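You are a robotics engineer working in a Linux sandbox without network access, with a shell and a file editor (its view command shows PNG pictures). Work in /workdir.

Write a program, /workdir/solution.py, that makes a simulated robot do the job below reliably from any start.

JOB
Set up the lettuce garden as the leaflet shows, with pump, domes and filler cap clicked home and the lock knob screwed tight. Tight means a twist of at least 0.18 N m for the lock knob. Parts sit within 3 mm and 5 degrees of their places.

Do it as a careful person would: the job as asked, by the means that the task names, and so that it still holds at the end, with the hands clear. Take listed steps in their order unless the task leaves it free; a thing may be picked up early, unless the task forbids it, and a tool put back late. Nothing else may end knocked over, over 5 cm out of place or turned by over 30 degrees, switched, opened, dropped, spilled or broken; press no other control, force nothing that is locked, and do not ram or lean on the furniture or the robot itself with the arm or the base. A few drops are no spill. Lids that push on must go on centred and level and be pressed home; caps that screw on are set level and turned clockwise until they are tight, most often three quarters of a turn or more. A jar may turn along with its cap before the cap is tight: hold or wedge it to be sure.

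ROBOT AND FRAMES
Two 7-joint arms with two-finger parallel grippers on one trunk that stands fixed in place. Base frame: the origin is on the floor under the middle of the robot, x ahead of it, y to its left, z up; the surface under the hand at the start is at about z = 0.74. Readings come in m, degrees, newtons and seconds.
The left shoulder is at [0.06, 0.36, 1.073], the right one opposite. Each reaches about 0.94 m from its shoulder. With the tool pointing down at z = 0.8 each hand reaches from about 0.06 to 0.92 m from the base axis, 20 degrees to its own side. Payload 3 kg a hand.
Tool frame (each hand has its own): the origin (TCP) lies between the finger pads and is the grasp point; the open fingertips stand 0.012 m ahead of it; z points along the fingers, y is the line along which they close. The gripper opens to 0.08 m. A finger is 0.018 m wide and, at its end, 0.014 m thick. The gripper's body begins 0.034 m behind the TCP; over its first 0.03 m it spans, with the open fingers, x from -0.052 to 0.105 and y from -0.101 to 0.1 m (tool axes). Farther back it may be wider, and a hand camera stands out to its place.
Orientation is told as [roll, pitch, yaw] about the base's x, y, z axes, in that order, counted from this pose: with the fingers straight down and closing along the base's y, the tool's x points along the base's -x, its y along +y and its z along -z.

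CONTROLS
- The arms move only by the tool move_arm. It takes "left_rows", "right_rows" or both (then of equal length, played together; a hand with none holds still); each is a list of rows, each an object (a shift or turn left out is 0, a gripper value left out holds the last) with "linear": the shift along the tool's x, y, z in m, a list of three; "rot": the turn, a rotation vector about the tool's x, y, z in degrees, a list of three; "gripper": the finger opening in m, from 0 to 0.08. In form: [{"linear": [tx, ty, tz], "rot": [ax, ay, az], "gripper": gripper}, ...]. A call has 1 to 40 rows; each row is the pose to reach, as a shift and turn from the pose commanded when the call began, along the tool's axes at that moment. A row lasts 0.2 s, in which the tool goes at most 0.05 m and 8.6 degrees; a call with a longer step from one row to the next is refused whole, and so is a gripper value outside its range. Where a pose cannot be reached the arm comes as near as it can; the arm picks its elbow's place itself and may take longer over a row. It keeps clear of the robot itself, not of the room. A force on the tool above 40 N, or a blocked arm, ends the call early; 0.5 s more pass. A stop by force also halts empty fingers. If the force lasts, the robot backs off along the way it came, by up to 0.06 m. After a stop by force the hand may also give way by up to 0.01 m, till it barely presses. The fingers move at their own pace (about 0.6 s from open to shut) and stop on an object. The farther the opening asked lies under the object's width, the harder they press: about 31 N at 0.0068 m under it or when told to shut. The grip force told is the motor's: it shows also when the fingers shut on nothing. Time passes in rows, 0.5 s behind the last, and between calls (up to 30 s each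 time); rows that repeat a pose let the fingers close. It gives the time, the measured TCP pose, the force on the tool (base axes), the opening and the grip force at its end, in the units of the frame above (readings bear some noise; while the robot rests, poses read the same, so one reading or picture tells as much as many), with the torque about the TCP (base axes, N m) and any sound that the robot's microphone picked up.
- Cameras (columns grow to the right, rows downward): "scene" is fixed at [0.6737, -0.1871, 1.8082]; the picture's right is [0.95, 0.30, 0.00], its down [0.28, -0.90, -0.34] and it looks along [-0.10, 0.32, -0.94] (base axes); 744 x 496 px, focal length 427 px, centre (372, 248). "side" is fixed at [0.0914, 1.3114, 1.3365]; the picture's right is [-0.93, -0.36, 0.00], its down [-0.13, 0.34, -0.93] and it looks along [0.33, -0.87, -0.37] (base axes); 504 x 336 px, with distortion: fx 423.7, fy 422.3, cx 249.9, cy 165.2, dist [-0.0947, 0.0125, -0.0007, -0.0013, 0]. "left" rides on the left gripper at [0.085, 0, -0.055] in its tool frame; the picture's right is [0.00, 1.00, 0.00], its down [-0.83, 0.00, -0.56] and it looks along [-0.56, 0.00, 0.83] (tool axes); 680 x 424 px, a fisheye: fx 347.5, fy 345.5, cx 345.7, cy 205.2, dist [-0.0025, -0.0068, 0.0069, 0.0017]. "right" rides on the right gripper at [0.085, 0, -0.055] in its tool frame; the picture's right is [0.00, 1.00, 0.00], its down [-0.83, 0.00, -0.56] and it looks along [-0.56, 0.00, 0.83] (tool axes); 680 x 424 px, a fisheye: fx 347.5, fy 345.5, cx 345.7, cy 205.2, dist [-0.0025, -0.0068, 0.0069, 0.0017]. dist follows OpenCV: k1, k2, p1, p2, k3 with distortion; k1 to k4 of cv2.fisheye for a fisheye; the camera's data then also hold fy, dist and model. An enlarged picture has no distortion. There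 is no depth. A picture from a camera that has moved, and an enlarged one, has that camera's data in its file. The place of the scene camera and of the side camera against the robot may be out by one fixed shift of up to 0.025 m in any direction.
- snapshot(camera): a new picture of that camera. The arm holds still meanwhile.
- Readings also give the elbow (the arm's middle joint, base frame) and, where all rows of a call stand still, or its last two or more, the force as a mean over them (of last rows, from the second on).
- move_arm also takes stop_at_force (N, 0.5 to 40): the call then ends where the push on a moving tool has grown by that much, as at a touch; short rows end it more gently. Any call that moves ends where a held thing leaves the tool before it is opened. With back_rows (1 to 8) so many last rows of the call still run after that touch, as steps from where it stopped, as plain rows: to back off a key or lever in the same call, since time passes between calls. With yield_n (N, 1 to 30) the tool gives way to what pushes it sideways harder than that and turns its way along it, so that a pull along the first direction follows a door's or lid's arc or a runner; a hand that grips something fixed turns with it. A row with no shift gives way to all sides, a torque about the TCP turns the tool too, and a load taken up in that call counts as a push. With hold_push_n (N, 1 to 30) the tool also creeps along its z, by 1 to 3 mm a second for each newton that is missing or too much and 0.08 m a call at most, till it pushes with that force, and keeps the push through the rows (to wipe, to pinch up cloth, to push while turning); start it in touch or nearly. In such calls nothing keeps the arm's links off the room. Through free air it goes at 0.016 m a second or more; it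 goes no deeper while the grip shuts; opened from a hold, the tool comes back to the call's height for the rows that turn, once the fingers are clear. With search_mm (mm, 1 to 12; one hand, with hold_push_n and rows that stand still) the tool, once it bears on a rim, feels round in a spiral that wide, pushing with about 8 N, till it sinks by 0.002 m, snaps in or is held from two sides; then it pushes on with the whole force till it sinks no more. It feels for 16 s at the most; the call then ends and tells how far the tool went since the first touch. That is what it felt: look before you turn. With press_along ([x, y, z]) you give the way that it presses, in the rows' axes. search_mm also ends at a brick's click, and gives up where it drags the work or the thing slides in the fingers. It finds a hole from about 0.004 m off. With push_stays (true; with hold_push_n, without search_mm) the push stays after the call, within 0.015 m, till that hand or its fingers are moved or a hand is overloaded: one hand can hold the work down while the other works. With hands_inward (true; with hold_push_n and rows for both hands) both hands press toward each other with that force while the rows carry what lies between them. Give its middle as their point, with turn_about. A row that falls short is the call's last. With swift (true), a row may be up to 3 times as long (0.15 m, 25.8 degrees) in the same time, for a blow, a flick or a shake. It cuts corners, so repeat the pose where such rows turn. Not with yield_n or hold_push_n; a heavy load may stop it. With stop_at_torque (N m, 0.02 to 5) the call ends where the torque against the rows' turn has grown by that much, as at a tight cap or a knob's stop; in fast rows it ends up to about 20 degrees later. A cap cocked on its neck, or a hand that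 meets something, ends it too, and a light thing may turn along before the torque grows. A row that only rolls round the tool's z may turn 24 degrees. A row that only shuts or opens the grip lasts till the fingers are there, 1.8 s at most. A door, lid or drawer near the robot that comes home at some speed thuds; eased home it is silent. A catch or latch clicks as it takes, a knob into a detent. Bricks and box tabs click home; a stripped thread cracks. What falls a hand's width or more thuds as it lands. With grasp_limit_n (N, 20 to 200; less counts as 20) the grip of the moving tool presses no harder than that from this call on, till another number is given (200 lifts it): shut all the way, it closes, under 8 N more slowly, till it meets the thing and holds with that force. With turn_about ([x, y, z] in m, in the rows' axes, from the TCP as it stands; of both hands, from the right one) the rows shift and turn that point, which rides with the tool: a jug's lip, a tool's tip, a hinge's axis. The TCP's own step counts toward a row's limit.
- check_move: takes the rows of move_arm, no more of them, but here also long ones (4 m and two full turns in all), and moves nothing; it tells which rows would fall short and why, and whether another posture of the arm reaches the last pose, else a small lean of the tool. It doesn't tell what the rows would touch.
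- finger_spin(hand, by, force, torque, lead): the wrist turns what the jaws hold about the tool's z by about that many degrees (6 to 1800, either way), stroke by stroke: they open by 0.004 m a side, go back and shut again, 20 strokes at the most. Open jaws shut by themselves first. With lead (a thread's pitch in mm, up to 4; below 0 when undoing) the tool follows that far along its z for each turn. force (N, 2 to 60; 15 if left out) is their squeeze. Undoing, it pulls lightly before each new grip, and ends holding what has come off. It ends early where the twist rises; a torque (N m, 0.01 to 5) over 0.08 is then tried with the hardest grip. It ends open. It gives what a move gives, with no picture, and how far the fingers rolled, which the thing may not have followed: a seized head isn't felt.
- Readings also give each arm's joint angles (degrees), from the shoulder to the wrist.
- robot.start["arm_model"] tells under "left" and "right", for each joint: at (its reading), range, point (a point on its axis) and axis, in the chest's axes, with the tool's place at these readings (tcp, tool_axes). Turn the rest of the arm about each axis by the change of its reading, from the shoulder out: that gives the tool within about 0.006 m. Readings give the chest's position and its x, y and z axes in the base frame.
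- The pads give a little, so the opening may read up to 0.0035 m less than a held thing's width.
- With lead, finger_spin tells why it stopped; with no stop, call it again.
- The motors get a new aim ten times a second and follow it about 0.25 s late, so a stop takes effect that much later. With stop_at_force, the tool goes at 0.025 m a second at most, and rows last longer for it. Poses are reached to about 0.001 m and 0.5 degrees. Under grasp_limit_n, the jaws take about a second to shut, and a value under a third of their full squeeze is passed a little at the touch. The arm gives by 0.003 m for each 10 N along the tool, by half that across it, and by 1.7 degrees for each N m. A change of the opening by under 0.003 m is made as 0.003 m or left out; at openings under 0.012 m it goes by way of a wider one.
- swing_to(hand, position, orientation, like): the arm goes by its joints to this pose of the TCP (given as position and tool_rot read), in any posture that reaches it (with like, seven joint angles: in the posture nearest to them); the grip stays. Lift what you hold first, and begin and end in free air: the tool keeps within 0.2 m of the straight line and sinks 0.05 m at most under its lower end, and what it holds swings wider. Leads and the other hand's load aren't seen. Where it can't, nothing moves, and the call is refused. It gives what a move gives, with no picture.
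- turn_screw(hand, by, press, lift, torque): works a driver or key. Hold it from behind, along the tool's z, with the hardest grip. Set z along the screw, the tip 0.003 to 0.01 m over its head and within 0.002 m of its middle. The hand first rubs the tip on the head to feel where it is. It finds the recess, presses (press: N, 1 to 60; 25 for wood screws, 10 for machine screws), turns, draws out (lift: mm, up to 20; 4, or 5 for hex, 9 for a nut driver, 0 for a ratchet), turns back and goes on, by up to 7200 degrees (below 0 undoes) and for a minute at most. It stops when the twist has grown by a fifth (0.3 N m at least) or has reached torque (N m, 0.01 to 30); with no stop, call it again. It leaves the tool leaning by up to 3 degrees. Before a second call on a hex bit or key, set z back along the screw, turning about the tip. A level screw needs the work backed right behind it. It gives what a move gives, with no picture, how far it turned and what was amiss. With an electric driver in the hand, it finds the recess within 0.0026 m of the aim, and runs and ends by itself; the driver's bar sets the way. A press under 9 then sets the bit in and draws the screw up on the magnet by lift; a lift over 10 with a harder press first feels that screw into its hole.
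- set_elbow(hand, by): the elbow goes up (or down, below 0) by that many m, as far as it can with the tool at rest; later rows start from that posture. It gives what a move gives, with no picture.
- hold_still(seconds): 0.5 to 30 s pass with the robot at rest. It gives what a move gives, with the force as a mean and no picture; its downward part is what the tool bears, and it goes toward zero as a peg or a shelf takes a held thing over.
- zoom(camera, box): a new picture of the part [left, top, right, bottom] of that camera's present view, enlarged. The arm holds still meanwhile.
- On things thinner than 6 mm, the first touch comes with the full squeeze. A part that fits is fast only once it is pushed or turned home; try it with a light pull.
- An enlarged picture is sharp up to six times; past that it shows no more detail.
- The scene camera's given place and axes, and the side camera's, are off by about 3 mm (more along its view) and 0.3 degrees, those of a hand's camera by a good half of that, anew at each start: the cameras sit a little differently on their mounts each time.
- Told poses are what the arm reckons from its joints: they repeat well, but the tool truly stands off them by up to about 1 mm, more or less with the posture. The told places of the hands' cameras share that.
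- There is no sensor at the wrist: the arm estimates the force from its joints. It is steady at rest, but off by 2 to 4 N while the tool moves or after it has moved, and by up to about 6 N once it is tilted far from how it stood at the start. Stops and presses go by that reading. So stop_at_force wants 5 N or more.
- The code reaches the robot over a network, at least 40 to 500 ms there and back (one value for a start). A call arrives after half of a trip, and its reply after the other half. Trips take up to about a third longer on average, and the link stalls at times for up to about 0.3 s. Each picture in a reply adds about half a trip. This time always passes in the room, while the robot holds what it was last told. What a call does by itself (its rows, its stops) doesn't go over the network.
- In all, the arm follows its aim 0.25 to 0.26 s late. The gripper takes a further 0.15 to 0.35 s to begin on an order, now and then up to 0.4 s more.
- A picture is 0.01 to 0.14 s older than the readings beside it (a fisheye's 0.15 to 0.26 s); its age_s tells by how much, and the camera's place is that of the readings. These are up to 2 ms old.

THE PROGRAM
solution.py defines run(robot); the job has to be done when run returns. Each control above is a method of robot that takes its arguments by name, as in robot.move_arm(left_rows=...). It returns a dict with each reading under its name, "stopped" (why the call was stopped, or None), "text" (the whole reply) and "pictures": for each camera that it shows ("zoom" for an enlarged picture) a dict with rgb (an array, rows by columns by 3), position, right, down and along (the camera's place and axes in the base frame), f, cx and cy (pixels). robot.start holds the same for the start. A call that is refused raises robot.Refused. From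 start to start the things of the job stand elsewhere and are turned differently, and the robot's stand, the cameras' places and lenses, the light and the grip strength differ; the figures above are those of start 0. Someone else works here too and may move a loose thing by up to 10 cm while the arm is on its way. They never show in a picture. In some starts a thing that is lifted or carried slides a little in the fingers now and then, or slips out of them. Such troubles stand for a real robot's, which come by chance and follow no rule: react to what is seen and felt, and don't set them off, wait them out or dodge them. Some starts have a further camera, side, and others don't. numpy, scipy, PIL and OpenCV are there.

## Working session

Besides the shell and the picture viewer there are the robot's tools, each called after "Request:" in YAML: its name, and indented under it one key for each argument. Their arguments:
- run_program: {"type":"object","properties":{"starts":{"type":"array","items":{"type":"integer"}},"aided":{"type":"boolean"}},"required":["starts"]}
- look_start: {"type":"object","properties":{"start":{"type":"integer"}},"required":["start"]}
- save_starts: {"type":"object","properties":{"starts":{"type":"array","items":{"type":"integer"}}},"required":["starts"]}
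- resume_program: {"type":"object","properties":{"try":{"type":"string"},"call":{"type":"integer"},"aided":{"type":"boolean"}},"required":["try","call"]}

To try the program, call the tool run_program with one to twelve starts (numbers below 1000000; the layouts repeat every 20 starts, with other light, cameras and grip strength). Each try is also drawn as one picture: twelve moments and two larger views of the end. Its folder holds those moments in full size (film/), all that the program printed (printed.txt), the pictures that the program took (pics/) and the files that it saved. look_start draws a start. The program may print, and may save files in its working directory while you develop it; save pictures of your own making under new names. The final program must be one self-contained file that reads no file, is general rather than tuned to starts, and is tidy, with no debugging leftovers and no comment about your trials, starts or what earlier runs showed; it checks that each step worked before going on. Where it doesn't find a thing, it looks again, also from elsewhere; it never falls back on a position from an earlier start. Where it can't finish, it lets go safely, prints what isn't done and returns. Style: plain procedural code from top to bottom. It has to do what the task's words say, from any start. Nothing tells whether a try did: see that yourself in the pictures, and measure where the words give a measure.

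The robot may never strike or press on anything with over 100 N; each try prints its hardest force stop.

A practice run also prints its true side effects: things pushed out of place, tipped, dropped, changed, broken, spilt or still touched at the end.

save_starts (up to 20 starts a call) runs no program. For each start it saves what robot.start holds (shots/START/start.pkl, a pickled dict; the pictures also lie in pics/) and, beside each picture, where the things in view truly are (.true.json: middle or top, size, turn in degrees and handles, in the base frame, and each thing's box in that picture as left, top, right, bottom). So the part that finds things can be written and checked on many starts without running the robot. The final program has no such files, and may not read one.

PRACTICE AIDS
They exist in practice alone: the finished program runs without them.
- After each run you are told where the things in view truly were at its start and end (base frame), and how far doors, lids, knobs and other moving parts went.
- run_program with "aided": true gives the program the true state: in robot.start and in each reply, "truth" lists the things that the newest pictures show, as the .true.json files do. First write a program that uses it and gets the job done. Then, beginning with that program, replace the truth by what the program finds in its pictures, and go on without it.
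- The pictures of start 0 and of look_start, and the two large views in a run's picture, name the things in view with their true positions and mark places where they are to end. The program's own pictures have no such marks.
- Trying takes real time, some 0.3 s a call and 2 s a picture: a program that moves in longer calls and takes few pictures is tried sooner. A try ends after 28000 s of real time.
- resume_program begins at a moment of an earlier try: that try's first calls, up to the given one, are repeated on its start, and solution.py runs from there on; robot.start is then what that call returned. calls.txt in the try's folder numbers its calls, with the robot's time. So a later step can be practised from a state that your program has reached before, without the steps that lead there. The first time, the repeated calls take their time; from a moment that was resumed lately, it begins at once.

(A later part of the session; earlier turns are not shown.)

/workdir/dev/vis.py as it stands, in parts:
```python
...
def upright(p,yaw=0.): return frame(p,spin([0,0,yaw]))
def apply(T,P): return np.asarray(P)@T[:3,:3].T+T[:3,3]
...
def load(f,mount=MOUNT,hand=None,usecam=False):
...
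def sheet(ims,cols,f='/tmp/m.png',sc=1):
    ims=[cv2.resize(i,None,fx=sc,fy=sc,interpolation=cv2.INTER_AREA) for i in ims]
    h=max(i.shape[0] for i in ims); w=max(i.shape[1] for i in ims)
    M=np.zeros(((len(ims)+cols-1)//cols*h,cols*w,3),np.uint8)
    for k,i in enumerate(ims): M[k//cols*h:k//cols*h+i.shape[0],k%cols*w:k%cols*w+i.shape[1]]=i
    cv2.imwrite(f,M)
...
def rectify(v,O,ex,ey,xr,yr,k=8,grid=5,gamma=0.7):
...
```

```bash
cd /workdir; cat dev/lib0.py; cat dev/cal5.py; cat dev/mont.py; cat solution.py | tail -120
```

```text
import numpy as np, pickle, cv2
from scipy.spatial.transform import Rotation as Rot
R0=np.diag([-1.,1.,-1.])
def rot(roll=0,pitch=0,yaw=0): return Rot.from_euler('xyz',[roll,pitch,yaw],degrees=True).as_matrix()@R0
class S: verbose=False
def init(robot):
    S.robot=robot; S.last=robot.start; S.n=0
    S.p={h:np.array(robot.start[h+'_position']) for h in('left','right')}
    S.R={h:rot(*robot.start[h+'_tool_rot']) for h in('left','right')}
def pose(h): return np.array(S.last[h+'_position']), rot(*S.last[h+'_tool_rot'])
def sync(h): S.p[h],S.R[h]=pose(h)
def brief(h,r):
    return f"t={r['time_s']} p={r[h+'_position']} rot={r[h+'_tool_rot']} F={r[h+'_wrist_force']} M={r[h+'_moment']} w={r[h+'_grip_width']} g={r[h+'_grip_force']} stop={r['stopped']} | "+" / ".join(l for l in r['text'].split('\n') if not l.startswith(('left_','right_','chest','time_s')))
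def go(h,p=None,R=None,grip=None,step=0.04,n=None,hold=0,**kw):
    p0,Ra=S.p[h],S.R[h]
    p=p0 if p is None else np.array(p,float); R=Ra if R is None else R
    d=Ra.T@(p-p0); w=Rot.from_matrix(Ra.T@R).as_rotvec(degrees=True)
    if n is None: n=int(max(1,np.ceil(np.linalg.norm(d)/step),np.ceil(np.linalg.norm(w)/8)))
    rows=[dict(linear=(d*k/n).tolist(),rot=(w*k/n).tolist()) for k in list(range(1,n+1))+[n]*hold]
    if grip is not None:
        for r in rows: r['gripper']=grip
    r=S.robot.move_arm(**{h+'_rows':rows},**kw); S.last=r
    S.p[h],S.R[h]=p,R
    if r['stopped'] or kw: sync(h)
    if S.verbose: print('go',h,np.round(p,4),kw,'->',brief(h,r), list(r.get('pictures',{})))
    return r
def save(name,pic):
    pickle.dump(dict(pic=pic,last={k:v for k,v in S.last.items() if k!='pictures'}),open(name+'.pkl','wb'))
    cv2.imwrite(name+'.png',pic['rgb'][...,::-1])
def snap(cam,name):
    r=S.robot.snapshot(camera=cam); save(name,r['pictures'][cam]); return r['pictures'][cam]
def zoom(cam,box,name):
    r=S.robot.zoom(camera=cam,box=[int(b) for b in box]); save(name,r['pictures']['zoom']); return r['pictures']['zoom']
def fish(h,P):
    p,R=pose(h)
    q=R.T@(np.array(P)-p)-np.array([0.085,0,-0.055])
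    c=np.array([q[1],q@[-0.827,0,-0.562],q@[-0.562,0,0.827]])
    r=np.hypot(c[0],c[1]); th=np.arctan2(r,c[2])
    return np.array([345.7+347.5*th*c[0]/r,205.2+345.5*th*c[1]/r])
def zoomat(h,P,k,name):
    u,v=fish(h,P); w,hh=340/k,212/k
    u=np.clip(u,w,680-w); v=np.clip(v,hh,424-hh)
    return zoom(h,[u-w,v-hh,u+w,v+hh],name)
def T(name,i=0):
    return [t for t in S.robot.start['truth'] if t['name'].endswith(name)][i]

def view(h,P,dist,pitch,yaw,k,name,roll=0,aim=0.40):
    R=Rot.from_euler('z',yaw,degrees=True).as_matrix()@rot(roll,pitch,0)
    d=R@np.array([-aim,0,np.sqrt(1-aim*aim)])
    cam=np.array(P)-d*dist
    go(h,cam-R@np.array([0.085,0,-0.055]),R,hold=2)
    S.last=S.robot.hold_still(seconds=0.6)
    zoomat(h,P,k,name)
import sys; sys.path.insert(0,'/workdir/dev')
from vis import *
np.set_printoptions(precision=2,suppress=True,linewidth=170)
cal=pickle.load(open('dev/cal3.pkl','rb'))
def pads(q,w):
    s=[]
    for k in(-1,1):
        y=lambda d:k*(w/2+d)
        s+=[line([8.5,y(1),q[0]],[8.5,y(8),q[0]]),           # tip
            line([q[1],y(q[2]),7],[q[3],y(q[4]),-5]),     # pad / finger seam, side
            line([7,y(q[5]),q[6]],[-5.5,y(q[7]),q[8]]), # seam, back face
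            line([-7.8,y(1),q[9]],[-7.8,y(6.5),q[9]]),     # far edge
            ]
    return s
q0=np.array([9.8, 9.3,9.27,9.45,9.2, 7.8,-6.47,7.7,-6.58,-6.0])
sets=[]
for (run,h),x in cal.items():
    V=[load(f'{run}/fing_{h}_{k}.pkl',hand=h) for k in('80_-1','80_1','20_-1','20_1')]
    sets.append((run,h,nudge(MOUNT,x[6:]),V))
I=np.eye(4)
def model(x):
    return [(v,frame(R=spin([0,0,x[10+i]]))@M,pads(x[:10],v.width*1000),I,()) for i,(r,h,M,V) in enumerate(sets) for v in V]
x,m,sd=solve(model,np.r_[q0,np.zeros(len(sets))],[16,10,6,4,4],step=0.53,verbose=True)
print(x,sd,sep='\n'); q=x[:10]
for it in range(2):
  D=[]
  for i,(r,h,M,V) in enumerate(sets):
    M=frame(R=spin([0,0,x[10+i]]))@M
    y,m,sd=solve(lambda y:[(v,nudge(M,y),pads(q,v.width*1000),I,()) for v in V],np.zeros(6),[8,5,3,3],step=0.53)
    E=nudge(M,y)@inv(M)
    print(r,h,y,round(m,2),'err at z=0,40,100:',*[(apply(E,[0,0,z])-[0,0,z])*1000 for z in(0,.04,.1)],[v.width for v in V[::2]])
  print(sd); break
r,h,M,V=sets[0]
sheet([draw(v,[(pads(q,v.width*1000),I,())],0.7) for v in V],2,sc=.8)
import sys,cv2,numpy as np
out,cols=sys.argv[1],int(sys.argv[2]); flip=sys.argv[3]=='f'; sc=float(sys.argv[4])
ims=[]
for f in sys.argv[5:]:
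    im=cv2.imread(f)
    if flip: im=im[::-1,::-1].copy()
    im=cv2.resize(im,None,fx=sc,fy=sc,interpolation=cv2.INTER_AREA if sc<1 else cv2.INTER_CUBIC)
    cv2.putText(im,f.split('/')[-1][:-4],(4,14),0,0.5,(0,0,255),1,cv2.LINE_AA)
    ims.append(im)
h=max(i.shape[0] for i in ims); w=max(i.shape[1] for i in ims)
rows=(len(ims)+cols-1)//cols
M=np.zeros((rows*h,cols*w,3),np.uint8)
for k,i in enumerate(ims): M[k//cols*h:k//cols*h+i.shape[0],k%cols*w:k%cols*w+i.shape[1]]=i
cv2.imwrite(out,M)
def sync(h): S.p[h],S.R[h]=pose(h)
def brief(h,r):
    return f"t={r['time_s']} p={r[h+'_position']} rot={r[h+'_tool_rot']} F={r[h+'_wrist_force']} M={r[h+'_moment']} w={r[h+'_grip_width']} g={r[h+'_grip_force']} stop={r['stopped']} | "+" / ".join(l for l in r['text'].split('\n') if not l.startswith(('left_','right_','chest','time_s')))
def go(h,p=None,R=None,grip=None,step=0.04,n=None,hold=0,**kw):
    p0,Ra=S.p[h],S.R[h]
    p=p0 if p is None else np.array(p,float); R=Ra if R is None else R
    d=Ra.T@(p-p0); w=Rot.from_matrix(Ra.T@R).as_rotvec(degrees=True)
    if n is None: n=int(max(1,np.ceil(np.linalg.norm(d)/step),np.ceil(np.linalg.norm(w)/8)))
    rows=[dict(linear=(d*k/n).tolist(),rot=(w*k/n).tolist()) for k in list(range(1,n+1))+[n]*hold]
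    if grip is not None:
        for r in rows: r['gripper']=grip
    r=S.robot.move_arm(**{h+'_rows':rows},**kw); S.last=r
    S.p[h],S.R[h]=p,R
    if r['stopped'] or kw: sync(h)
    if S.verbose: print('go',h,np.round(p,4),kw,'->',brief(h,r), list(r.get('pictures',{})))
    return r
def save(name,pic):
    pickle.dump(dict(pic=pic,last={k:v for k,v in S.last.items() if k!='pictures'}),open(name+'.pkl','wb'))
    cv2.imwrite(name+'.png',pic['rgb'][...,::-1])
def snap(cam,name):
    r=S.robot.snapshot(camera=cam); save(name,r['pictures'][cam]); return r['pictures'][cam]
def zoom(cam,box,name):
    r=S.robot.zoom(camera=cam,box=[int(b) for b in box]); save(name,r['pictures']['zoom']); return r['pictures']['zoom']
def fish(h,P):
    p,R=pose(h)
    q=R.T@(np.array(P)-p)-np.array([0.085,0,-0.055])
    c=np.array([q[1],q@[-0.827,0,-0.562],q@[-0.562,0,0.827]])
    r=np.hypot(c[0],c[1]); th=np.arctan2(r,c[2])
    return np.array([345.7+347.5*th*c[0]/r,205.2+345.5*th*c[1]/r])
def zoomat(h,P,k,name):
    u,v=fish(h,P); w,hh=340/k,212/k
    u=np.clip(u,w,680-w); v=np.clip(v,hh,424-hh)
    return zoom(h,[u-w,v-hh,u+w,v+hh],name)
def T(name,i=0):
    return [t for t in S.robot.start['truth'] if t['name'].endswith(name)][i]

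def view(h,P,dist,pitch,yaw,k,name,roll=0,aim=0.40):
    R=Rot.from_euler('z',yaw,degrees=True).as_matrix()@rot(roll,pitch,0)
    d=R@np.array([-aim,0,np.sqrt(1-aim*aim)])
    cam=np.array(P)-d*dist
    go(h,cam-R@np.array([0.085,0,-0.055]),R,hold=2)
    S.last=S.robot.hold_still(seconds=0.6)
    zoomat(h,P,k,name)
def Rz(a): return Rot.from_euler('z',a,degrees=True).as_matrix()
def gom(h,*a,**k):
    sync(h); return go(h,*a,**k)
def err(h,P,R,tag):
    p,Rm=pose(h); print(tag,np.round((p-P)*1000,1),np.round(Rot.from_matrix(Rm@R.T).as_rotvec(degrees=True),2),S.last[h+'_wrist_force'])
def run(robot):
    init(robot)
    D=np.array(T('deck')['centre']); D[2]=0.748
    pickle.dump(robot.start['truth'],open('truth.pkl','wb'))
    C=lambda n,i=0:np.array(T(n,i)['centre'])
    H=C('hood'); Ry=Rz(T('hood')['yaw']+91)
    cap=H+Ry@[-0.0795,-0.1405,0]; knob=H+Ry@[-0.018,-0.1405,0]; handle=H+Ry@[-0.0195,0,0]
    go('right',S.p['right']*[1,1,0]+[0,0,1.15])
    go('right',[0.45,-0.45,1.15])
    for P,yaw in (([0.55,0.1,0.98],0),([0.62,0.0,0.98],-100)):
        P=np.array(P); R=rot(0,0,yaw); h='left'
        gom(h,P,R); err(h,P,R,'arrive')
        for i in range(3): gom(h,P,R); err(h,P,R,'fix')
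        for i in range(3):
            P=P-[0,0,0.01]; gom(h,P,R,n=2); err(h,P,R,'down')
        for i in range(3):
            P=P-[0,0,0.01]; go(h,P,R,n=2); err(h,P,R,'down open loop')
        for i in range(3):
            P=P+[0.0003,0,0]; go(h,P,R); err(h,P,R,'x open loop')
        for i in range(3):
            P=P-[0,0.0003,0]; go(h,P,R); err(h,P,R,'y open loop')
    for h in ('left','right'):
        gom(h,[0.5,0.1,1.1] if h=='left' else [0.5,-0.1,1.1],rot(0,0,0))
        gom(h,[D[0]-0.05,D[1],1.1])
        sg=1 if h=='left' else -1
        for i,(d,pitch,yaw) in enumerate([(0.24,0,0),(0.30,25,0),(0.36,0,-40),(0.24,0,-90),(0.24,0,-150)]):
            view(h,D,d,pitch,sg*yaw,1.9 if d<0.25 else 2.4,f'deck_{h}_{i}')
        gom(h,S.p[h]*[1,1,0]+[0,0,1.05],R=rot(0,0,-80*sg))
        if h=='left':
            for n,i in (('gauge',0),('pump',0),('basket',2),('plug',2)):
                for j,(d,pitch,yaw) in enumerate([(0.25,-10,-90),(0.22,23,0),(0.25,-10,0)]):
                    view(h,C(n,i),d,pitch,yaw,5.5,f'tray_{n}_{j}')
            gom(h,[0.35,0.55,1.15],rot())
        else:
            gom(h,[0.5,0,1.1],rot())
            for n,c,d0 in (('cap',cap,0.35),('knob',knob,0.37),('dome',C('dome',1),0.3),('post',C('post')+[0,0,0.095],0.2)):
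                for j,(d,pitch,yaw) in enumerate([(d0,-12,-70),(d0,20,0),(d0,-12,0)]):
                    gom(h,S.p[h]*[1,1,0]+[0,0,1.15]); view(h,c,d,pitch,yaw,6,f'tray_{n}_{j}')
            gom(h,[0.45,-0.3,1.15],rot())
    jobs=[('right','cap',cap,0.766,5,0.04),('right','post',C('post'),0.948,5,0.04),('right','knob',knob,0.766,5,0.045),('right','hood',handle,0.772,5,0.05)]
    for h,name,c,z,yaw,w in jobs:
        o='left'; sg=-1
        gom(h,[c[0],c[1],1.1],rot(0,0,yaw),grip=w)
        gom(h,[c[0],c[1],z+0.06]); gom(h,[c[0],c[1],z],step=0.02,hold=2)
        S.verbose=True
        gom(h,grip=0.0,n=1)
        keep=(S.p[h].copy(),S.R[h].copy())
        S.last=robot.hold_still(seconds=0.5); zoomat(h,[c[0],c[1],z-0.01],4,f'grip_{name}')
        gom(h,[c[0],c[1],1.1 if name!='post' else 1.2],step=0.03)
        S.verbose=False
        if name=='post':
            B=C('base'); P=B+Rz(T('base')['yaw'])@[0,0.0602,0]; R=rot(0,0,T('base')['yaw']+90)
            gom(h,[P[0],P[1],1.2],R); gom(h,[P[0],P[1],1.04],R); gom(h,[P[0],P[1],1.04],R)
            S.verbose=True
            gom(h,[P[0],P[1],0.94],R,stop_at_force=8,step=0.01)
            gom(h,grip=0.04,n=1); gom(h,[P[0],P[1],1.2])
            S.verbose=False
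            continue
        P=np.array([0.52,0.0,1.15])
        gom(h,P*[1,0,1]+[0,c[1],0]); gom(h,P,rot(0,0,0),step=0.03)
        for i,roll in enumerate((0,-sg*35)):
            gom(h,P,rot(roll,0,0),hold=2)
            Q=P+S.R[h]@[0,0,0.015]
            if name=='hood': Q=Q+S.R[h]@[-0.07,0,0]
            sync(o); view(o,Q,0.22 if name!='hood' else 0.33,-55,sg*40,6,f'show_{name}_{i}',aim=0.42)
            zoomat(h,P+S.R[h]@[0,0,0.02],4,f'own_{name}_{i}')
            gom(o,S.p[o]+[-0.04,-sg*0.08,0.03])
        gom(o,[0.42,0.33,1.2],rot())
        gom(h,P,rot())
        gom(h,keep[0]*[1,1,0]+[0,0,1.15],keep[1],step=0.03)
        gom(h,keep[0]+[0,0,0.06],step=0.03); gom(h,keep[0]+[0,0,0.0005],step=0.015,hold=1)
        gom(h,grip=w,n=1); gom(h,keep[0]*[1,1,0]+[0,0,1.15])
```

View /workdir/start0/pics/000_scene.png

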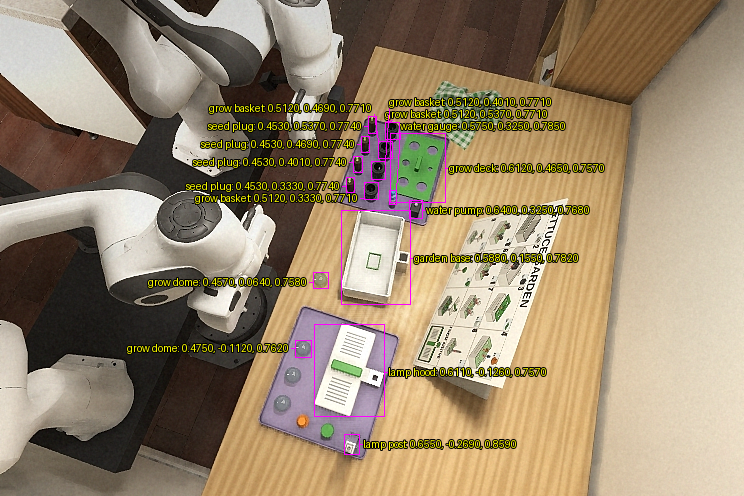

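```bash
cd /workdir; ls runs/002_start3 runs/003_start4 runs/004_start0 runs/005_start0 runs/010_start4 runs/009_start4 | grep -v pkl | tr '\n' ' '; ls shots/0 shots/0/pics; cat shots/0/pics/000_scene.true.json | head -c 2500
```

```text
runs/002_start3: calls.txt film film.png pics printed.txt solution.py  runs/003_start4: pics  runs/004_start0: calls.txt film film.png leaf.png leaf00.png leaf01.png leaf02.png leaf10.png leaf11.png leaf12.png leaf20.png leaf21.png leaf22.png pics printed.txt solution.py  runs/005_start0: base_obl.png base_seat.png base_sock.png base_sock_obl.png base_top.png basket_obl.png basket_top.png calls.txt cap_obl.png deck_obl.png deck_top.png dome_obl.png dome_top.png film film.png gauge_obl.png hood_obl.png hood_sock.png hood_top.png knob_obl.png pics post_all.png post_foot.png post_top.png printed.txt pump_obl.png pump_top.png solution.py  runs/009_start4: base_0.png base_1.png base_2.png base_3.png base_4.png calls.txt deck_left_0.png deck_left_1.png deck_left_2.png deck_left_3.png deck_left_4.png deck_right_0.png deck_right_1.png deck_right_2.png deck_right_3.png deck_right_4.png film film.png grip_basket.png grip_cap.png grip_dome.png grip_gauge.png grip_hood.png grip_knob.png grip_plug.png grip_post.png grip_pump.png hood_0.png hood_1.png hood_2.png hood_3.png hoodsock_0.png hoodsock_1.png hoodsock_2.png hoodsock_3.png own_basket_0.png own_basket_1.png own_cap_0.png own_cap_1.png own_dome_0.png own_dome_1.png own_gauge_0.png own_gauge_1.png own_hood_0.png own_hood_1.png own_knob_0.png own_knob_1.png own_plug_0.png own_plug_1.png own_post_0.png own_post_1.png own_pump_0.png own_pump_1.png pics printed.txt seat_0.png seat_1.png seat_2.png seat_3.png seat_4.png show_basket_0.png show_basket_1.png show_cap_0.png show_cap_1.png show_dome_0.png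 show_dome_1.png show_gauge_0.png show_gauge_1.png show_hood_0.png show_hood_1.png show_knob_0.png show_knob_1.png show_plug_0.png show_plug_1.png show_post_0.png show_post_1.png show_pump_0.png show_pump_1.png sock_0.png sock_1.png sock_2.png sock_3.png sock_4.png solution.py  runs/010_start4: calls.txt deck_left_0.png deck_left_1.png deck_left_2.png deck_left_3.png deck_left_4.png deck_right_0.png deck_right_1.png deck_right_2.png deck_right_3.png deck_right_4.png film film.png grip_cap.png grip_hood.png grip_knob.png grip_post.png own_cap_0.png own_cap_1.png own_hood_0.png own_hood_1.png own_knob_0.png own_knob_1.png pics printed.txt show_cap_0.png show_cap_1.png show_hood_0.png show_hood_1.png show_knob_0.png show_knob_1.png solution.py tray_basket_0.png tray_basket_1.png tray_basket_2.png tray_cap_0.png tray_cap_1.png tray_cap_2.png tray_dome_0.png tray_dome_1.png tray_dome_2.png tray_gauge_0.png tray_gauge_1.png tray_gauge_2.png tray_knob_0.png tray_knob_1.png tray_knob_2.png tray_plug_0.png tray_plug_1.png tray_plug_2.png tray_post_0.png tray_post_1.png tray_post_2.png tray_pump_0.png tray_pump_1.png tray_pump_2.png shots/0:
pics
start.pkl

shots/0/pics:
000_left.json
000_left.png
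000_left.true.json
000_right.json
000_right.png
000_right.true.json
000_scene.json
000_scene.png
000_scene.true.json
000_side.json
000_side.png
000_side.true.json
{"time_s": 0.0, "things": [{"name": "garden base", "centre": [0.588, 0.155, 0.782], "size": [0.21, 0.148, 0.085], "yaw": -84.0, "tilt": 0, "foot_top_z": [0.74, 0.825], "box": [341, 210, 410, 304]}, {"name": "grow deck", "centre": [0.612, 0.465, 0.757], "size": [0.203, 0.113, 0.026], "yaw": -90.0, "tilt": 0, "foot_top_z": [0.744, 0.77], "box": [390, 133, 445, 202]}, {"name": "water gauge", "centre": [0.575, 0.325, 0.785], "size": [0.019, 0.019, 0.083], "yaw": -90.0, "tilt": 0, "foot_top_z": [0.744, 0.827], "box": [389, 190, 396, 204]}, {"name": "grow basket", "centre": [0.512, 0.537, 0.771], "size": [0.038, 0.036, 0.055], "yaw": -90.0, "tilt": 0, "foot_top_z": [0.744, 0.799], "box": [385, 122, 399, 139]}, {"name": "seed plug", "centre": [0.453, 0.537, 0.774], "size": [0.022, 0.022, 0.06], "yaw": -90.0, "tilt": 0, "foot_top_z": [0.744, 0.804], "box": [368, 116, 376, 133]}, {"name": "grow basket", "centre": [0.512, 0.469, 0.771], "size": [0.038, 0.036, 0.055], "yaw": -90.0, "tilt": 0, "foot_top_z": [0.744, 0.799], "box": [378, 141, 392, 158]}, {"name": "seed plug", "centre": [0.453, 0.469, 0.774], "size": [0.022, 0.022, 0.06], "yaw": -90.0, "tilt": 0, "foot_top_z": [0.744, 0.804], "box": [361, 136, 369, 152]}, {"name": "grow basket", "centre": [0.512, 0.401, 0.771], "size": [0.038, 0.036, 0.055], "yaw": -90.0, "tilt": 0, "foot_top_z": [0.744, 0.799], "box": [371, 161, 385, 179]}, {"name": "seed plug", "centre": [0.453, 0.401, 0.774], "size": [0.022, 0.022, 0.06], "yaw": -90.0, "tilt": 0, "foot_top_z": [0.744, 0.804], "box": [353, 156, 362, 172]}, {"name": "grow basket", "centre": [0.512, 0.333, 0.771], "size": [0.038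, 0.036, 0.055], "yaw": -90.0, "tilt": 0, "foot_top_z": [0.744, 0.799], "box": [364, 182, 378, 199]}, {"name": "seed plug", "centre": [0.453, 0.333, 0.774], "size": [0.022, 0.022, 0.06], "yaw": -90.0, "tilt": 0, "foot_top_z": [0.744, 0.804], "box": [346, 177, 354, 192]}, {"name": "lamp post", "centre": [0.655, -0.269, 0.859], "size": [0.018, 0.018, 0.231], "yaw": -91.0, "tilt": 0, "foot_top_z": [0.744, 0.975], "box": [344, 434, 359, 454]}, {"name": "lamp hood", "centre": [0.611, -0.126, 0.757], "size": [0.2, 0.135, 0.027], "yaw": -91.0, "tilt": 0, "foot_top_z": [0.744, 0.771], "box": [314, 324, 384, 416]}, {"name": "water pump", "centre": [0.64, 0.325, 0.768], "size": [0.036, 0.026, 0.048], "yaw": -90.0, "tilt": 0, "foot_top_z": [0.744, 0.792], "box": [409, 200, 422, 218]}, {"name": "grow dome", "centre": [0.457, 0.064, 0.758], "size": [0.036, 0.0
```

```bash
cd /workdir; python3 dev/mont.py /tmp/m.png 3 n 0.75 runs/005_start0/hood_*.png runs/010_start4/*hood*.png; ls runs/005_start0/hood_*.png runs/010_start4/*hood*.png
```

```text
runs/005_start0/hood_obl.png
runs/005_start0/hood_sock.png
runs/005_start0/hood_top.png
runs/010_start4/grip_hood.png
runs/010_start4/own_hood_0.png
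runs/010_start4/own_hood_1.png
runs/010_start4/show_hood_0.png
runs/010_start4/show_hood_1.png
```

View /tmp/m.png

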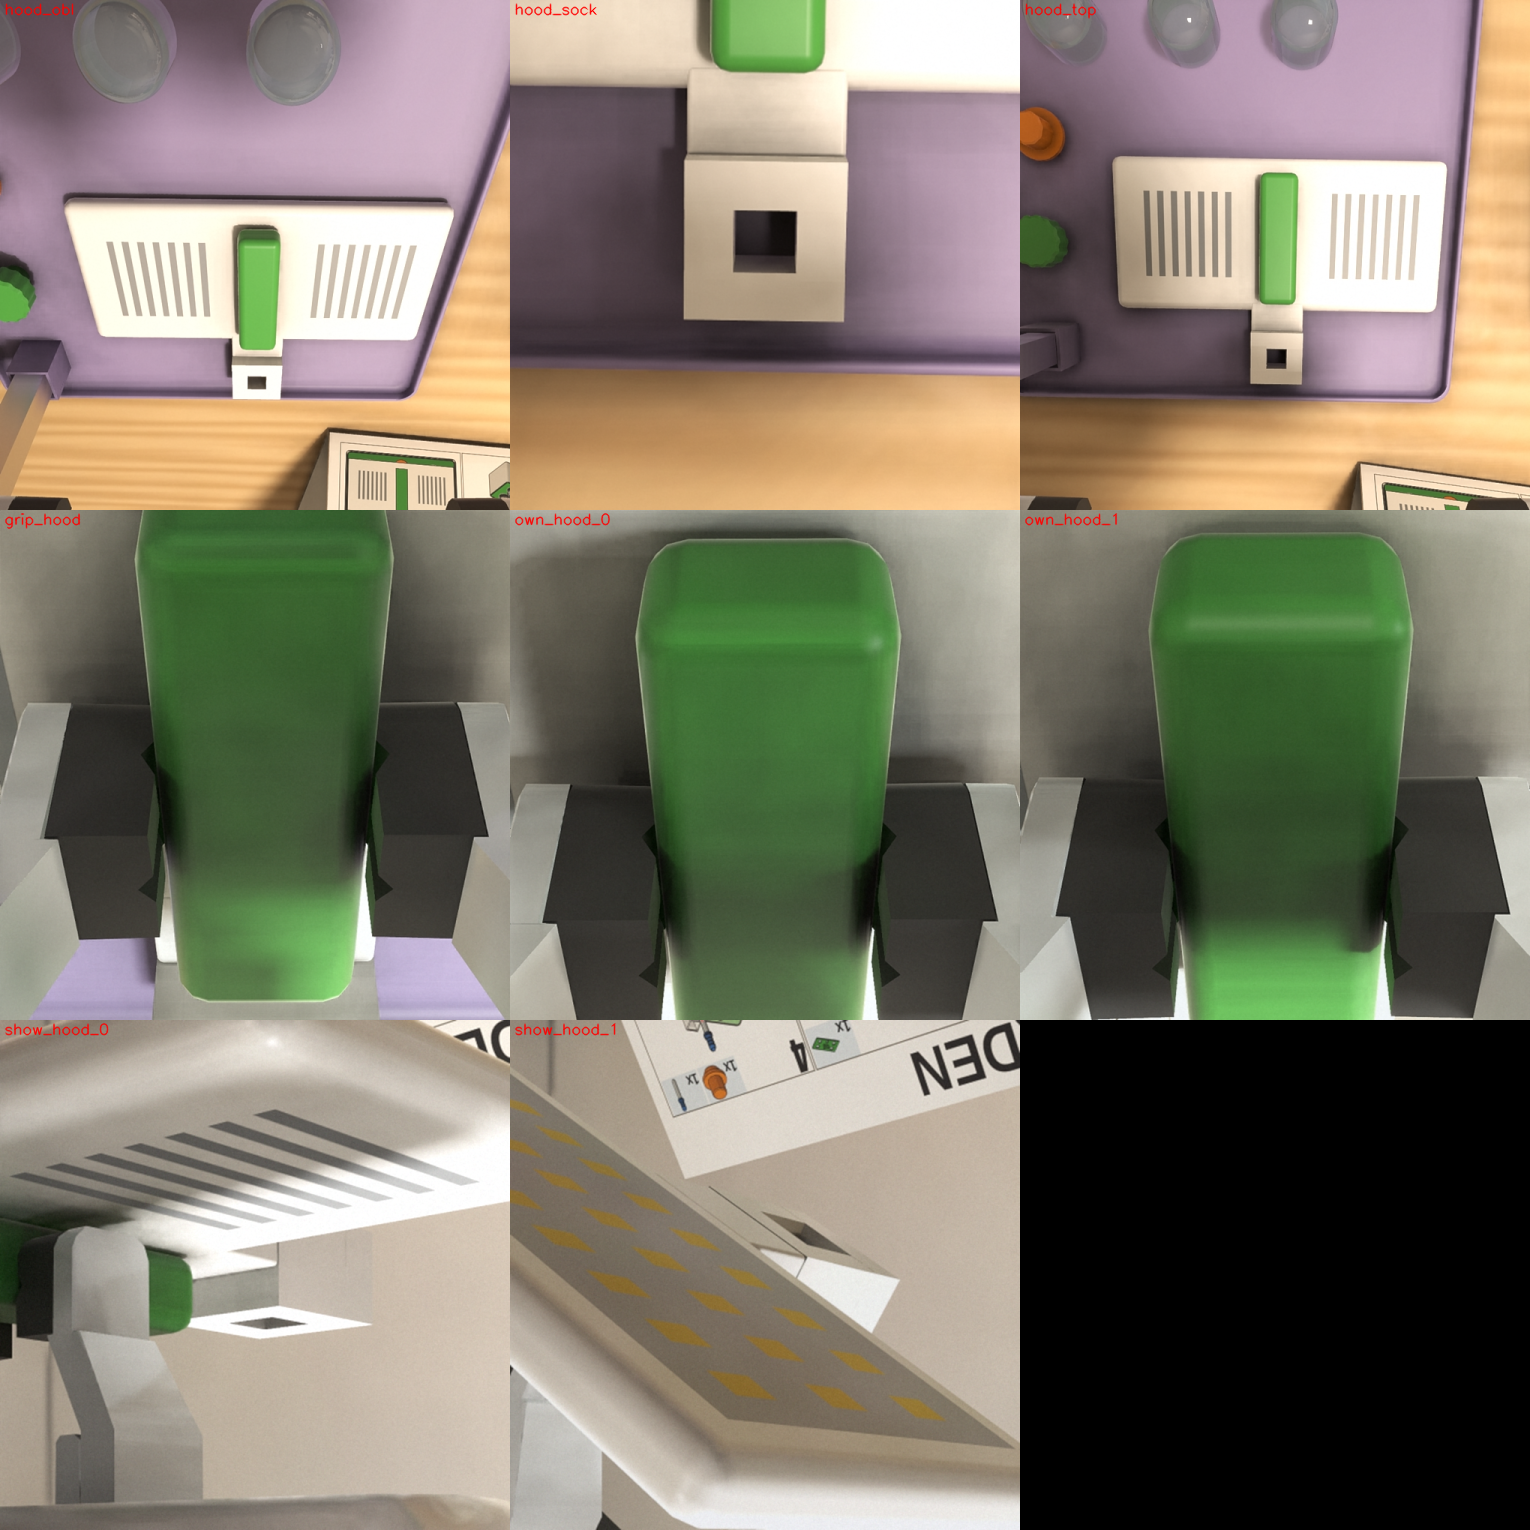

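```bash
cd /workdir; python3 dev/mont.py /tmp/m.png 4 n 0.55 runs/009_start4/hood_?.png runs/009_start4/hoodsock_?.png; python3 -c "
import pickle
print(pickle.load(open('runs/009_start4/mounts.pkl','rb')))
for t in pickle.load(open('runs/009_start4/truth.pkl','rb')): print(t['name'],t['centre'],t['yaw'])"
```

```text
{'left': array([[-4.05241299e-03, -8.26925699e-01, -5.62296599e-01,
         8.47955399e-02],
       [ 9.99989495e-01, -2.14656257e-03, -4.05003813e-03,
        -6.84025162e-04],
       [ 2.14207578e-03, -5.62307105e-01,  8.26925711e-01,
        -5.27638273e-02],
       [ 0.00000000e+00,  0.00000000e+00,  0.00000000e+00,
         1.00000000e+00]]), 'right': array([[ 4.82196746e-04, -8.25822603e-01, -5.63929779e-01,
         8.72902724e-02],
       [ 9.99999616e-01, -1.45232450e-05,  8.76332840e-04,
        -3.28528474e-05],
       [-7.31885557e-04, -5.63929985e-01,  8.25822279e-01,
        -5.72881633e-02],
       [ 0.00000000e+00,  0.00000000e+00,  0.00000000e+00,
         1.00000000e+00]])}
garden base [0.59, -0.006, 0.782] -93.0
grow deck [0.612, 0.315, 0.757] -90.0
water gauge [0.575, 0.175, 0.785] -90.0
grow basket [0.512, 0.387, 0.771] -90.0
seed plug [0.453, 0.387, 0.774] -90.0
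grow basket [0.512, 0.319, 0.771] -90.0
seed plug [0.453, 0.319, 0.774] -90.0
grow basket [0.512, 0.251, 0.771] -90.0
seed plug [0.453, 0.251, 0.774] -90.0
grow basket [0.512, 0.183, 0.771] -90.0
seed plug [0.453, 0.183, 0.774] -90.0
lamp post [0.637, -0.41, 0.859] -85.0
lamp hood [0.577, -0.273, 0.757] -85.0
water pump [0.64, 0.175, 0.768] -90.0
grow dome [0.449, -0.092, 0.758] 159.0
grow dome [0.44, -0.274, 0.762] -85.0
```

View /tmp/m.png

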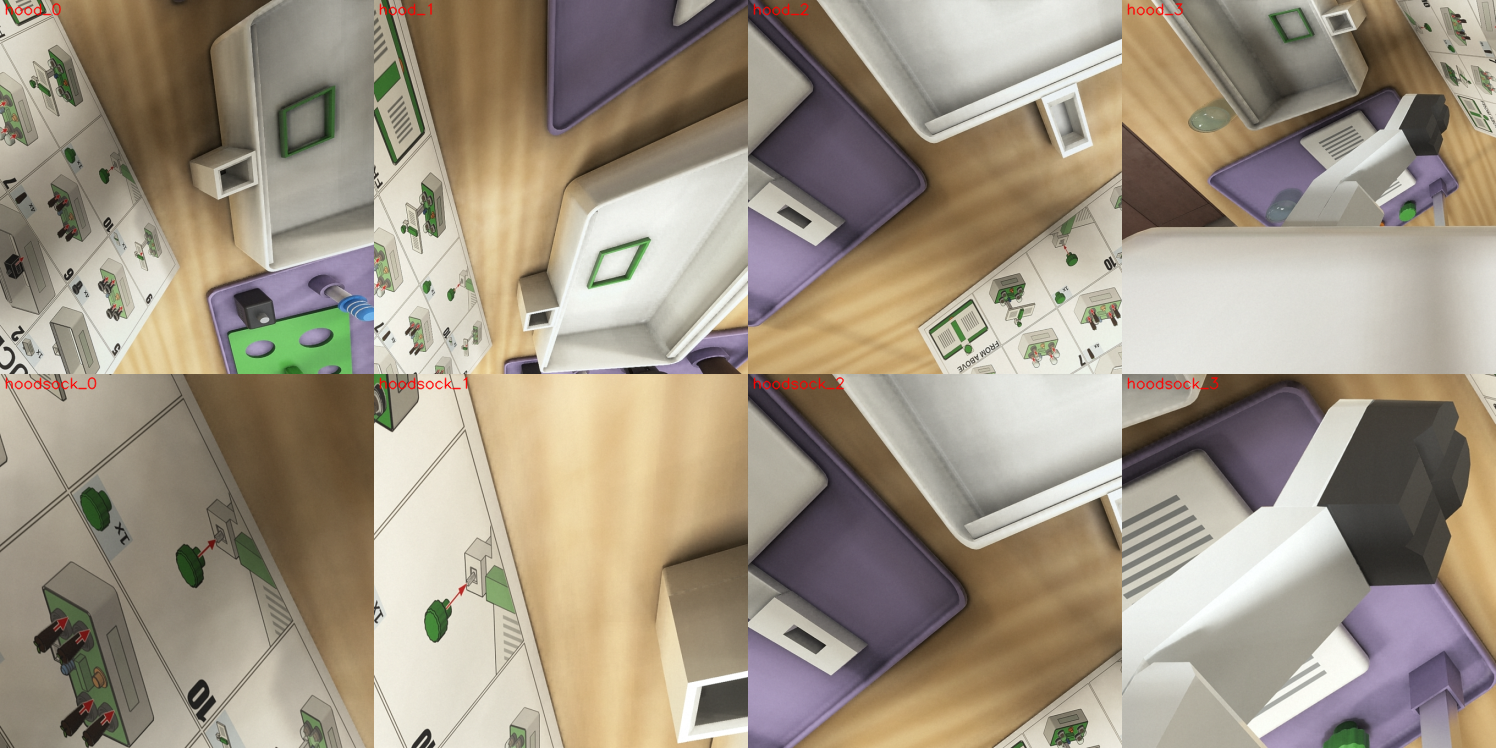

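View /workdir/runs/004_start0/leaf.png

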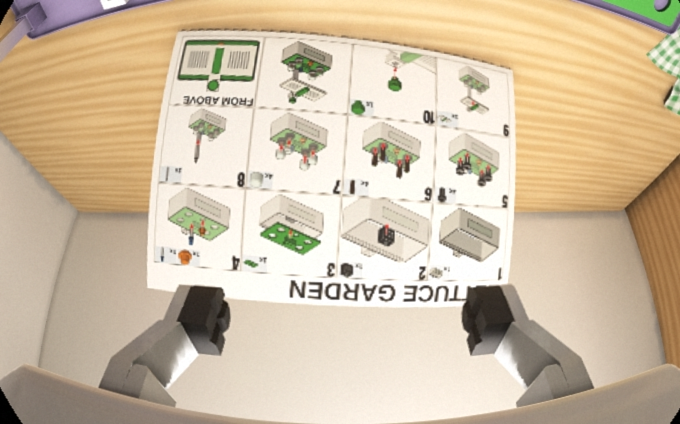

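```bash
cd /workdir; cat > /tmp/h.py <<'E'
import sys; sys.path.insert(0,'/workdir/dev')
from vis import *
V=[load(f'runs/005_start0/{n}.pkl',usecam=True) for n in ('hood_top','hood_obl','hood_sock')]
T=upright([0.611+0.052,-0.126-0.0009,0.744],-91)
ims=[rectify(V[0],apply(T,[0,0,0.010]),T[:3,0],T[:3,1],(-105,105),(-125,20),k=6),rectify(V[1],apply(T,[0,0,0.010]),T[:3,0],T[:3,1],(-105,105),(-125,20),k=6)]
sheet(ims,1,sc=.85)
E
python3 /tmp/h.py
```

```text
(no output)
```

View /tmp/m.png

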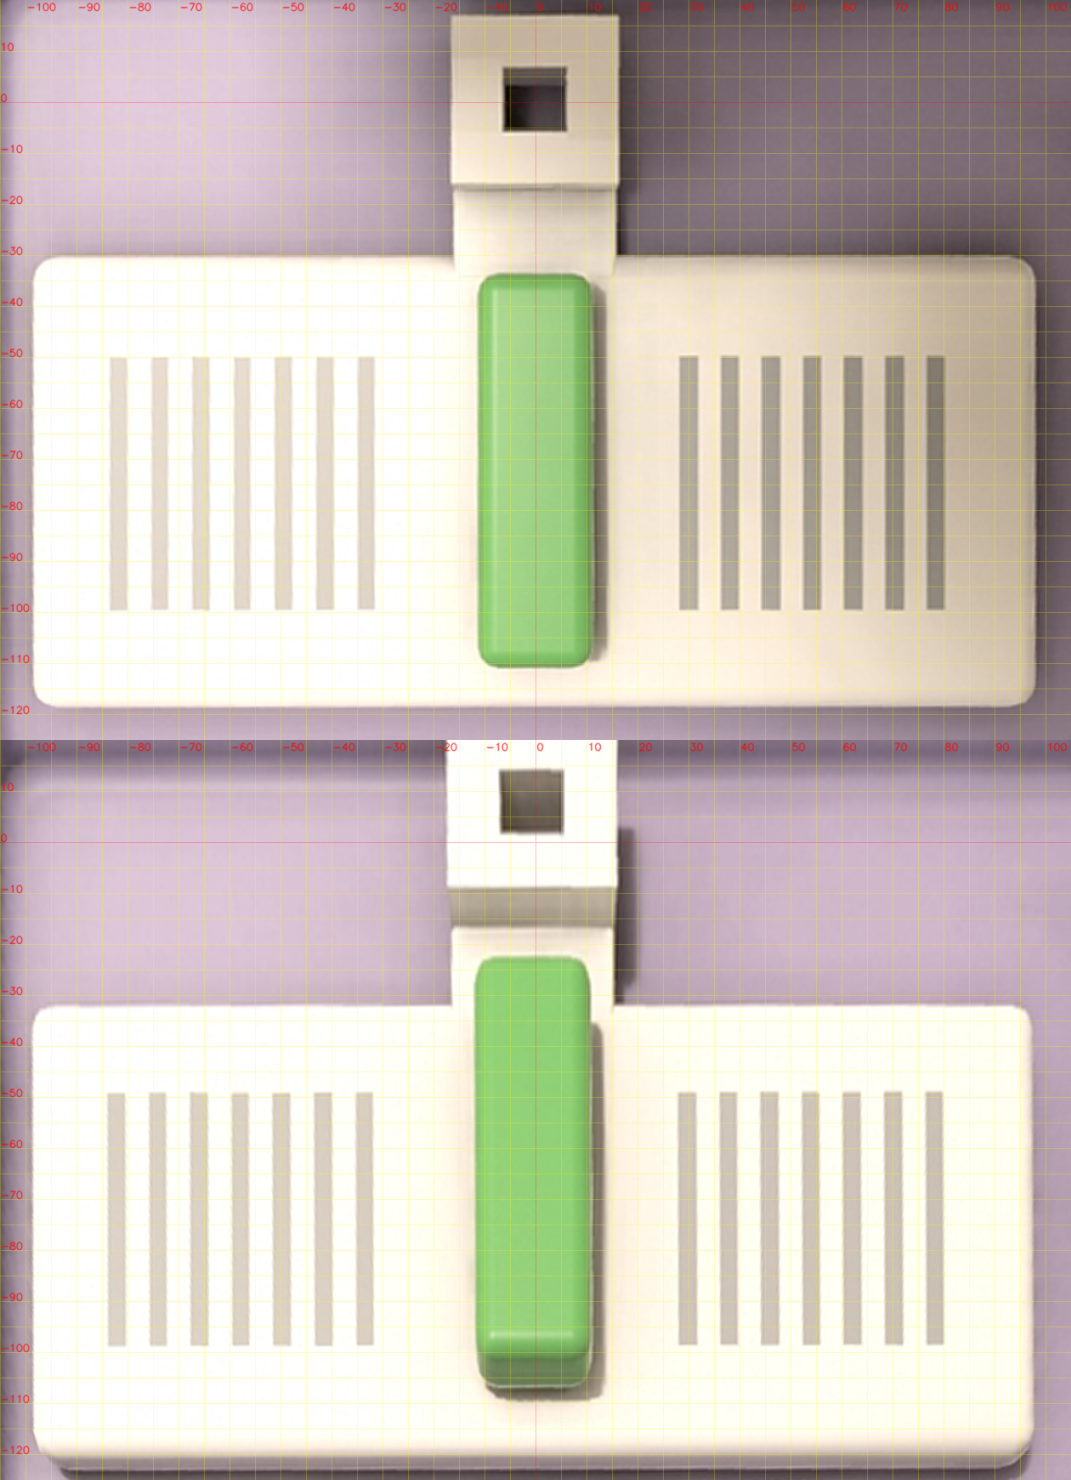

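```bash
cd /workdir; cat > /tmp/h.py <<'E'
import sys; sys.path.insert(0,'/workdir/dev')
from vis import *
import json,glob
s=pickle.load(open('shots/0/start.pkl','rb'))
print({k:v for k,v in s['arm_model']['left'].items()} if isinstance(s['arm_model']['left'],dict) else s['arm_model']['left'])
print({k:v for k,v in s['pictures']['left'].items() if k!='rgb'})
for i in range(20):
    s=pickle.load(open(f'shots/{i}/start.pkl','rb'))
    T={}
    for f in glob.glob(f'shots/{i}/pics/*.true.json'):
        for t in json.load(open(f))['things']: T.setdefault(t['name'],{})[tuple(t['centre'])]=t
    b=list(T['garden base'].values())[0]; c=np.array(b['centre'][:2])
    g=lambda n:[k[:2] for k in T.get(n,{})]
    print(i,c,b['yaw'],'dL %.2f dR %.2f'%(np.hypot(*(c-[.06,.36])),np.hypot(*(c-[.06,-.36]))),'deck',g('grow deck'),'hood',g('lamp hood'),'dome',g('grow dome')[:1],s['left_position'],s['right_position'],s['left_joint angles'][0],s['chest position'])
for f in ('runs/010_start4/tray_cap_0.pkl','runs/010_start4/tray_cap_1.pkl','runs/010_start4/deck_left_3.pkl'):
    a=load(f); b=load(f,usecam=True); print((a.tool-b.tool)[:3,3]*1000)
E
python3 /tmp/h.py
```

```text
{'at': [4.44, -35.47, 3.91, 147.62, 2.44, 67.83, 6.69], 'range': [[-164.0, 164.0], [-99.0, 99.0], [-164.0, 164.0], [6.0, 174.0], [-164.0, 164.0], [-33.0, 179.0], [-209.0, 119.0]], 'point': [[0.06, 0.36, 0.0], [0.06, 0.36, 0.0], [-0.1228, 0.3742, 0.2574], [-0.0564, 0.3634, 0.3051], [0.3272, 0.3148, 0.2364], [0.3272, 0.3148, 0.2364], [0.4146, 0.3045, 0.1294]], 'axis': [[0.0, 0.0, -1.0], [0.0775, 0.997, 0.0], [0.5785, -0.045, -0.8144], [0.1327, 0.9904, 0.0395], [-0.9196, 0.1081, 0.3777], [0.1168, 0.9932, 0.0001], [0.0004, -0.0001, 1.0]], 'slides': [False, False, False, False, False, False, False], 'tcp': [0.4145, 0.3045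, 0.0294], 'tool_axes': [[-1.0, 0.0003, 0.0004], [0.0003, 1.0, 0.0001], [-0.0004, 0.0001, -1.0]]}
{'position': array([0.33, 0.3 , 1.16]), 'right': array([-0.,  1., -0.]), 'down': array([0.83, 0.  , 0.56]), 'along': array([ 0.56, -0.  , -0.83]), 'f': 347.5, 'cx': 345.7, 'cy': 205.2, 'fy': 345.5, 'dist': array([-0.  , -0.01,  0.01,  0.  ]), 'model': 'fisheye', 'age_s': 0.234}
0 [0.59 0.15] -84.0 dL 0.57 dR 0.74 deck [(0.612, 0.465)] hood [(0.611, -0.126)] dome [(0.457, 0.064)] [0.4146, 0.3045, 1.1024] [0.4076, -0.0496, 1.0768] 4.4 [-0.0001, 0.0, 1.0729]
1 [0.64 0.15] -7.0 dL 0.62 dR 0.78 deck [(0.717, 0.445)] hood [(0.717, -0.129)] dome [(0.719, 0.031)] [0.4852, 0.4174, 1.0186] [0.4066, -0.0561, 1.0628] -10.2 [-0.0001, -0.0, 1.073]
2 [ 0.48 -0.01] -3.0 dL 0.56 dR 0.55 deck [(0.612, 0.265)] hood [(0.585, -0.299)] dome [(0.411, -0.133)] [0.5374, 0.2271, 1.0317] [0.6204, -0.2308, 1.0084] 8.8 [-0.0, -0.0001, 1.073]
3 [0.63 0.02] 169.0 dL 0.67 dR 0.69 deck [(0.712, 0.315)] hood [(0.697, -0.302)] dome [(0.535, -0.117)] [0.5688, 0.3163, 1.0378] [0.6327, -0.2347, 1.0538] 2.6 [0.0001, 0.0, 1.073]
4 [ 0.59 -0.01] -93.0 dL 0.64 dR 0.64 deck [(0.612, 0.315)] hood [(0.577, -0.273)] dome [(0.449, -0.092)] [0.5851, 0.2803, 1.0361] [0.5307, -0.2292, 1.0224] 6.5 [0.0, 0.0001, 1.0731]
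5 [0.54 0.06] -90.0 dL 0.57 dR 0.64 deck [(0.562, 0.365)] hood [(0.55, -0.237)] dome [(0.411, -0.036)] [0.5835, 0.3158, 1.088] [0.5608, -0.1403, 1.0098] 2.4 [-0.0001, -0.0002, 1.0729]
6 [0.56 0.04] 31.0 dL 0.59 dR 0.64 deck [(0.612, 0.365)] hood [(0.6, -0.211)] dome [(0.458, -0.143)] [0.5263, 0.2949, 1.0386] [0.4974, -0.2051, 1.0407] 2.8 [0.0, -0.0002, 1.0729]
7 [ 0.64 -0.07] -86.0 dL 0.72 dR 0.65 deck [(0.712, 0.254)] hood [(0.699, -0.313)] dome [(0.501, -0.27)] [0.535, 0.1293, 1.0679] [0.5472, -0.2963, 1.053] 20.5 [0.0, 0.0001, 1.073]
8 [0.59 0.05] 86.0 dL 0.61 dR 0.67 deck [(0.671, 0.353)] hood [(0.674, -0.231)] dome [(0.528, -0.174)] [0.6218, 0.3045, 1.1076] [0.6309, -0.1507, 1.007] 5.8 [-0.0001, -0.0, 1.073]
9 [0.52 0.09] 150.0 dL 0.53 dR 0.64 deck [(0.616, 0.408)] hood [(0.633, -0.17)] dome [(0.523, -0.073)] [0.4957, 0.4162, 1.0228] [0.6403, -0.158, 1.0411] -10.0 [-0.0, 0.0, 1.073]
10 [ 0.66 -0.02] -95.0 dL 0.71 dR 0.69 deck [(0.708, 0.307)] hood [(0.702, -0.274)] dome [(0.539, -0.092)] [0.6406, 0.2511, 1.0528] [0.5483, -0.1887, 1.0503] 5.7 [-0.0, -0.0, 1.073]
11 [0.51 0.08] -83.0 dL 0.53 dR 0.63 deck [(0.565, 0.404)] hood [(0.543, -0.168)] dome [(0.359, 0.032)] [0.4617, 0.3899, 1.0538] [0.4993, -0.1407, 1.0969] -5.3 [-0.0, -0.0001, 1.073]
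12 [0.69 0.1 ] -80.0 dL 0.69 dR 0.78 deck [(0.712, 0.415)] hood [(0.699, -0.15)] dome [(0.5, -0.075)] [0.4494, 0.2556, 1.0419] [0.6801, -0.1584, 1.0142] 6.6 [0.0001, -0.0, 1.0731]
13 [0.57 0.02] 3.0 dL 0.61 dR 0.64 deck [(0.613, 0.307)] hood [(0.625, -0.281)] dome [(0.603, -0.114)] [0.5832, 0.2929, 1.1028] [0.5178, -0.1905, 1.0183] 5.0 [0.0002, 0.0001, 1.073]
14 [0.71 0.1 ] -99.0 dL 0.70 dR 0.79 deck [(0.762, 0.415)] hood [(0.769, -0.197)] dome [(0.561, -0.025)] [0.4975, 0.2743, 1.0879] [0.5042, -0.1827, 1.0407] 4.0 [0.0001, -0.0001, 1.0731]
15 [0.56 0.04] 91.0 dL 0.59 dR 0.64 deck [(0.652, 0.354)] hood [(0.632, -0.217)] dome [(0.68, -0.034)] [0.4689, 0.2674, 1.046] [0.5871, -0.2457, 1.0509] 5.1 [0.0001, -0.0, 1.073]
16 [ 0.62 -0.04] -14.0 dL 0.69 dR 0.64 deck [(0.667, 0.257)] hood [(0.649, -0.313)] dome [(0.453, -0.22)] [0.6165, 0.1819, 1.0951] [0.4936, -0.2158, 1.057] 12.1 [0.0001, -0.0002, 1.0729]
17 [0.48 0.  ] -76.0 dL 0.55 dR 0.56 deck [(0.612, 0.315)] hood [(0.612, -0.306)] dome [(0.646, -0.103)] [0.5239, 0.2735, 1.0326] [0.6282, -0.2421, 1.0052] 5.6 [0.0001, 0.0, 1.0731]
18 [0.57 0.14] 103.0 dL 0.55 dR 0.71 deck [(0.602, 0.453)] hood [(0.605, -0.126)] dome [(0.422, 0.052)] [0.4253, 0.3823, 1.044] [0.4063, -0.0538, 1.1036] -6.2 [-0.0, -0.0001, 1.0729]
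19 [ 0.7  -0.01] 27.0 dL 0.74 dR 0.73 deck [(0.762, 0.315)] hood [(0.744, -0.283)] dome [(0.602, -0.216)] [0.5518, 0.22, 1.036] [0.5947, -0.2084, 1.0319] 11.5 [-0.0, -0.0003, 1.0732]
[0.54 0.98 0.97]
[0.87 1.28 0.7 ]
[-0.98 -0.97 -0.49]
```

```bash
cd /workdir; python3 dev/mont.py /tmp/m.png 4 f 0.56 $(for i in $(seq 0 19); do echo shots/$i/pics/000_right.png; done)
```

```text
(no output)
```

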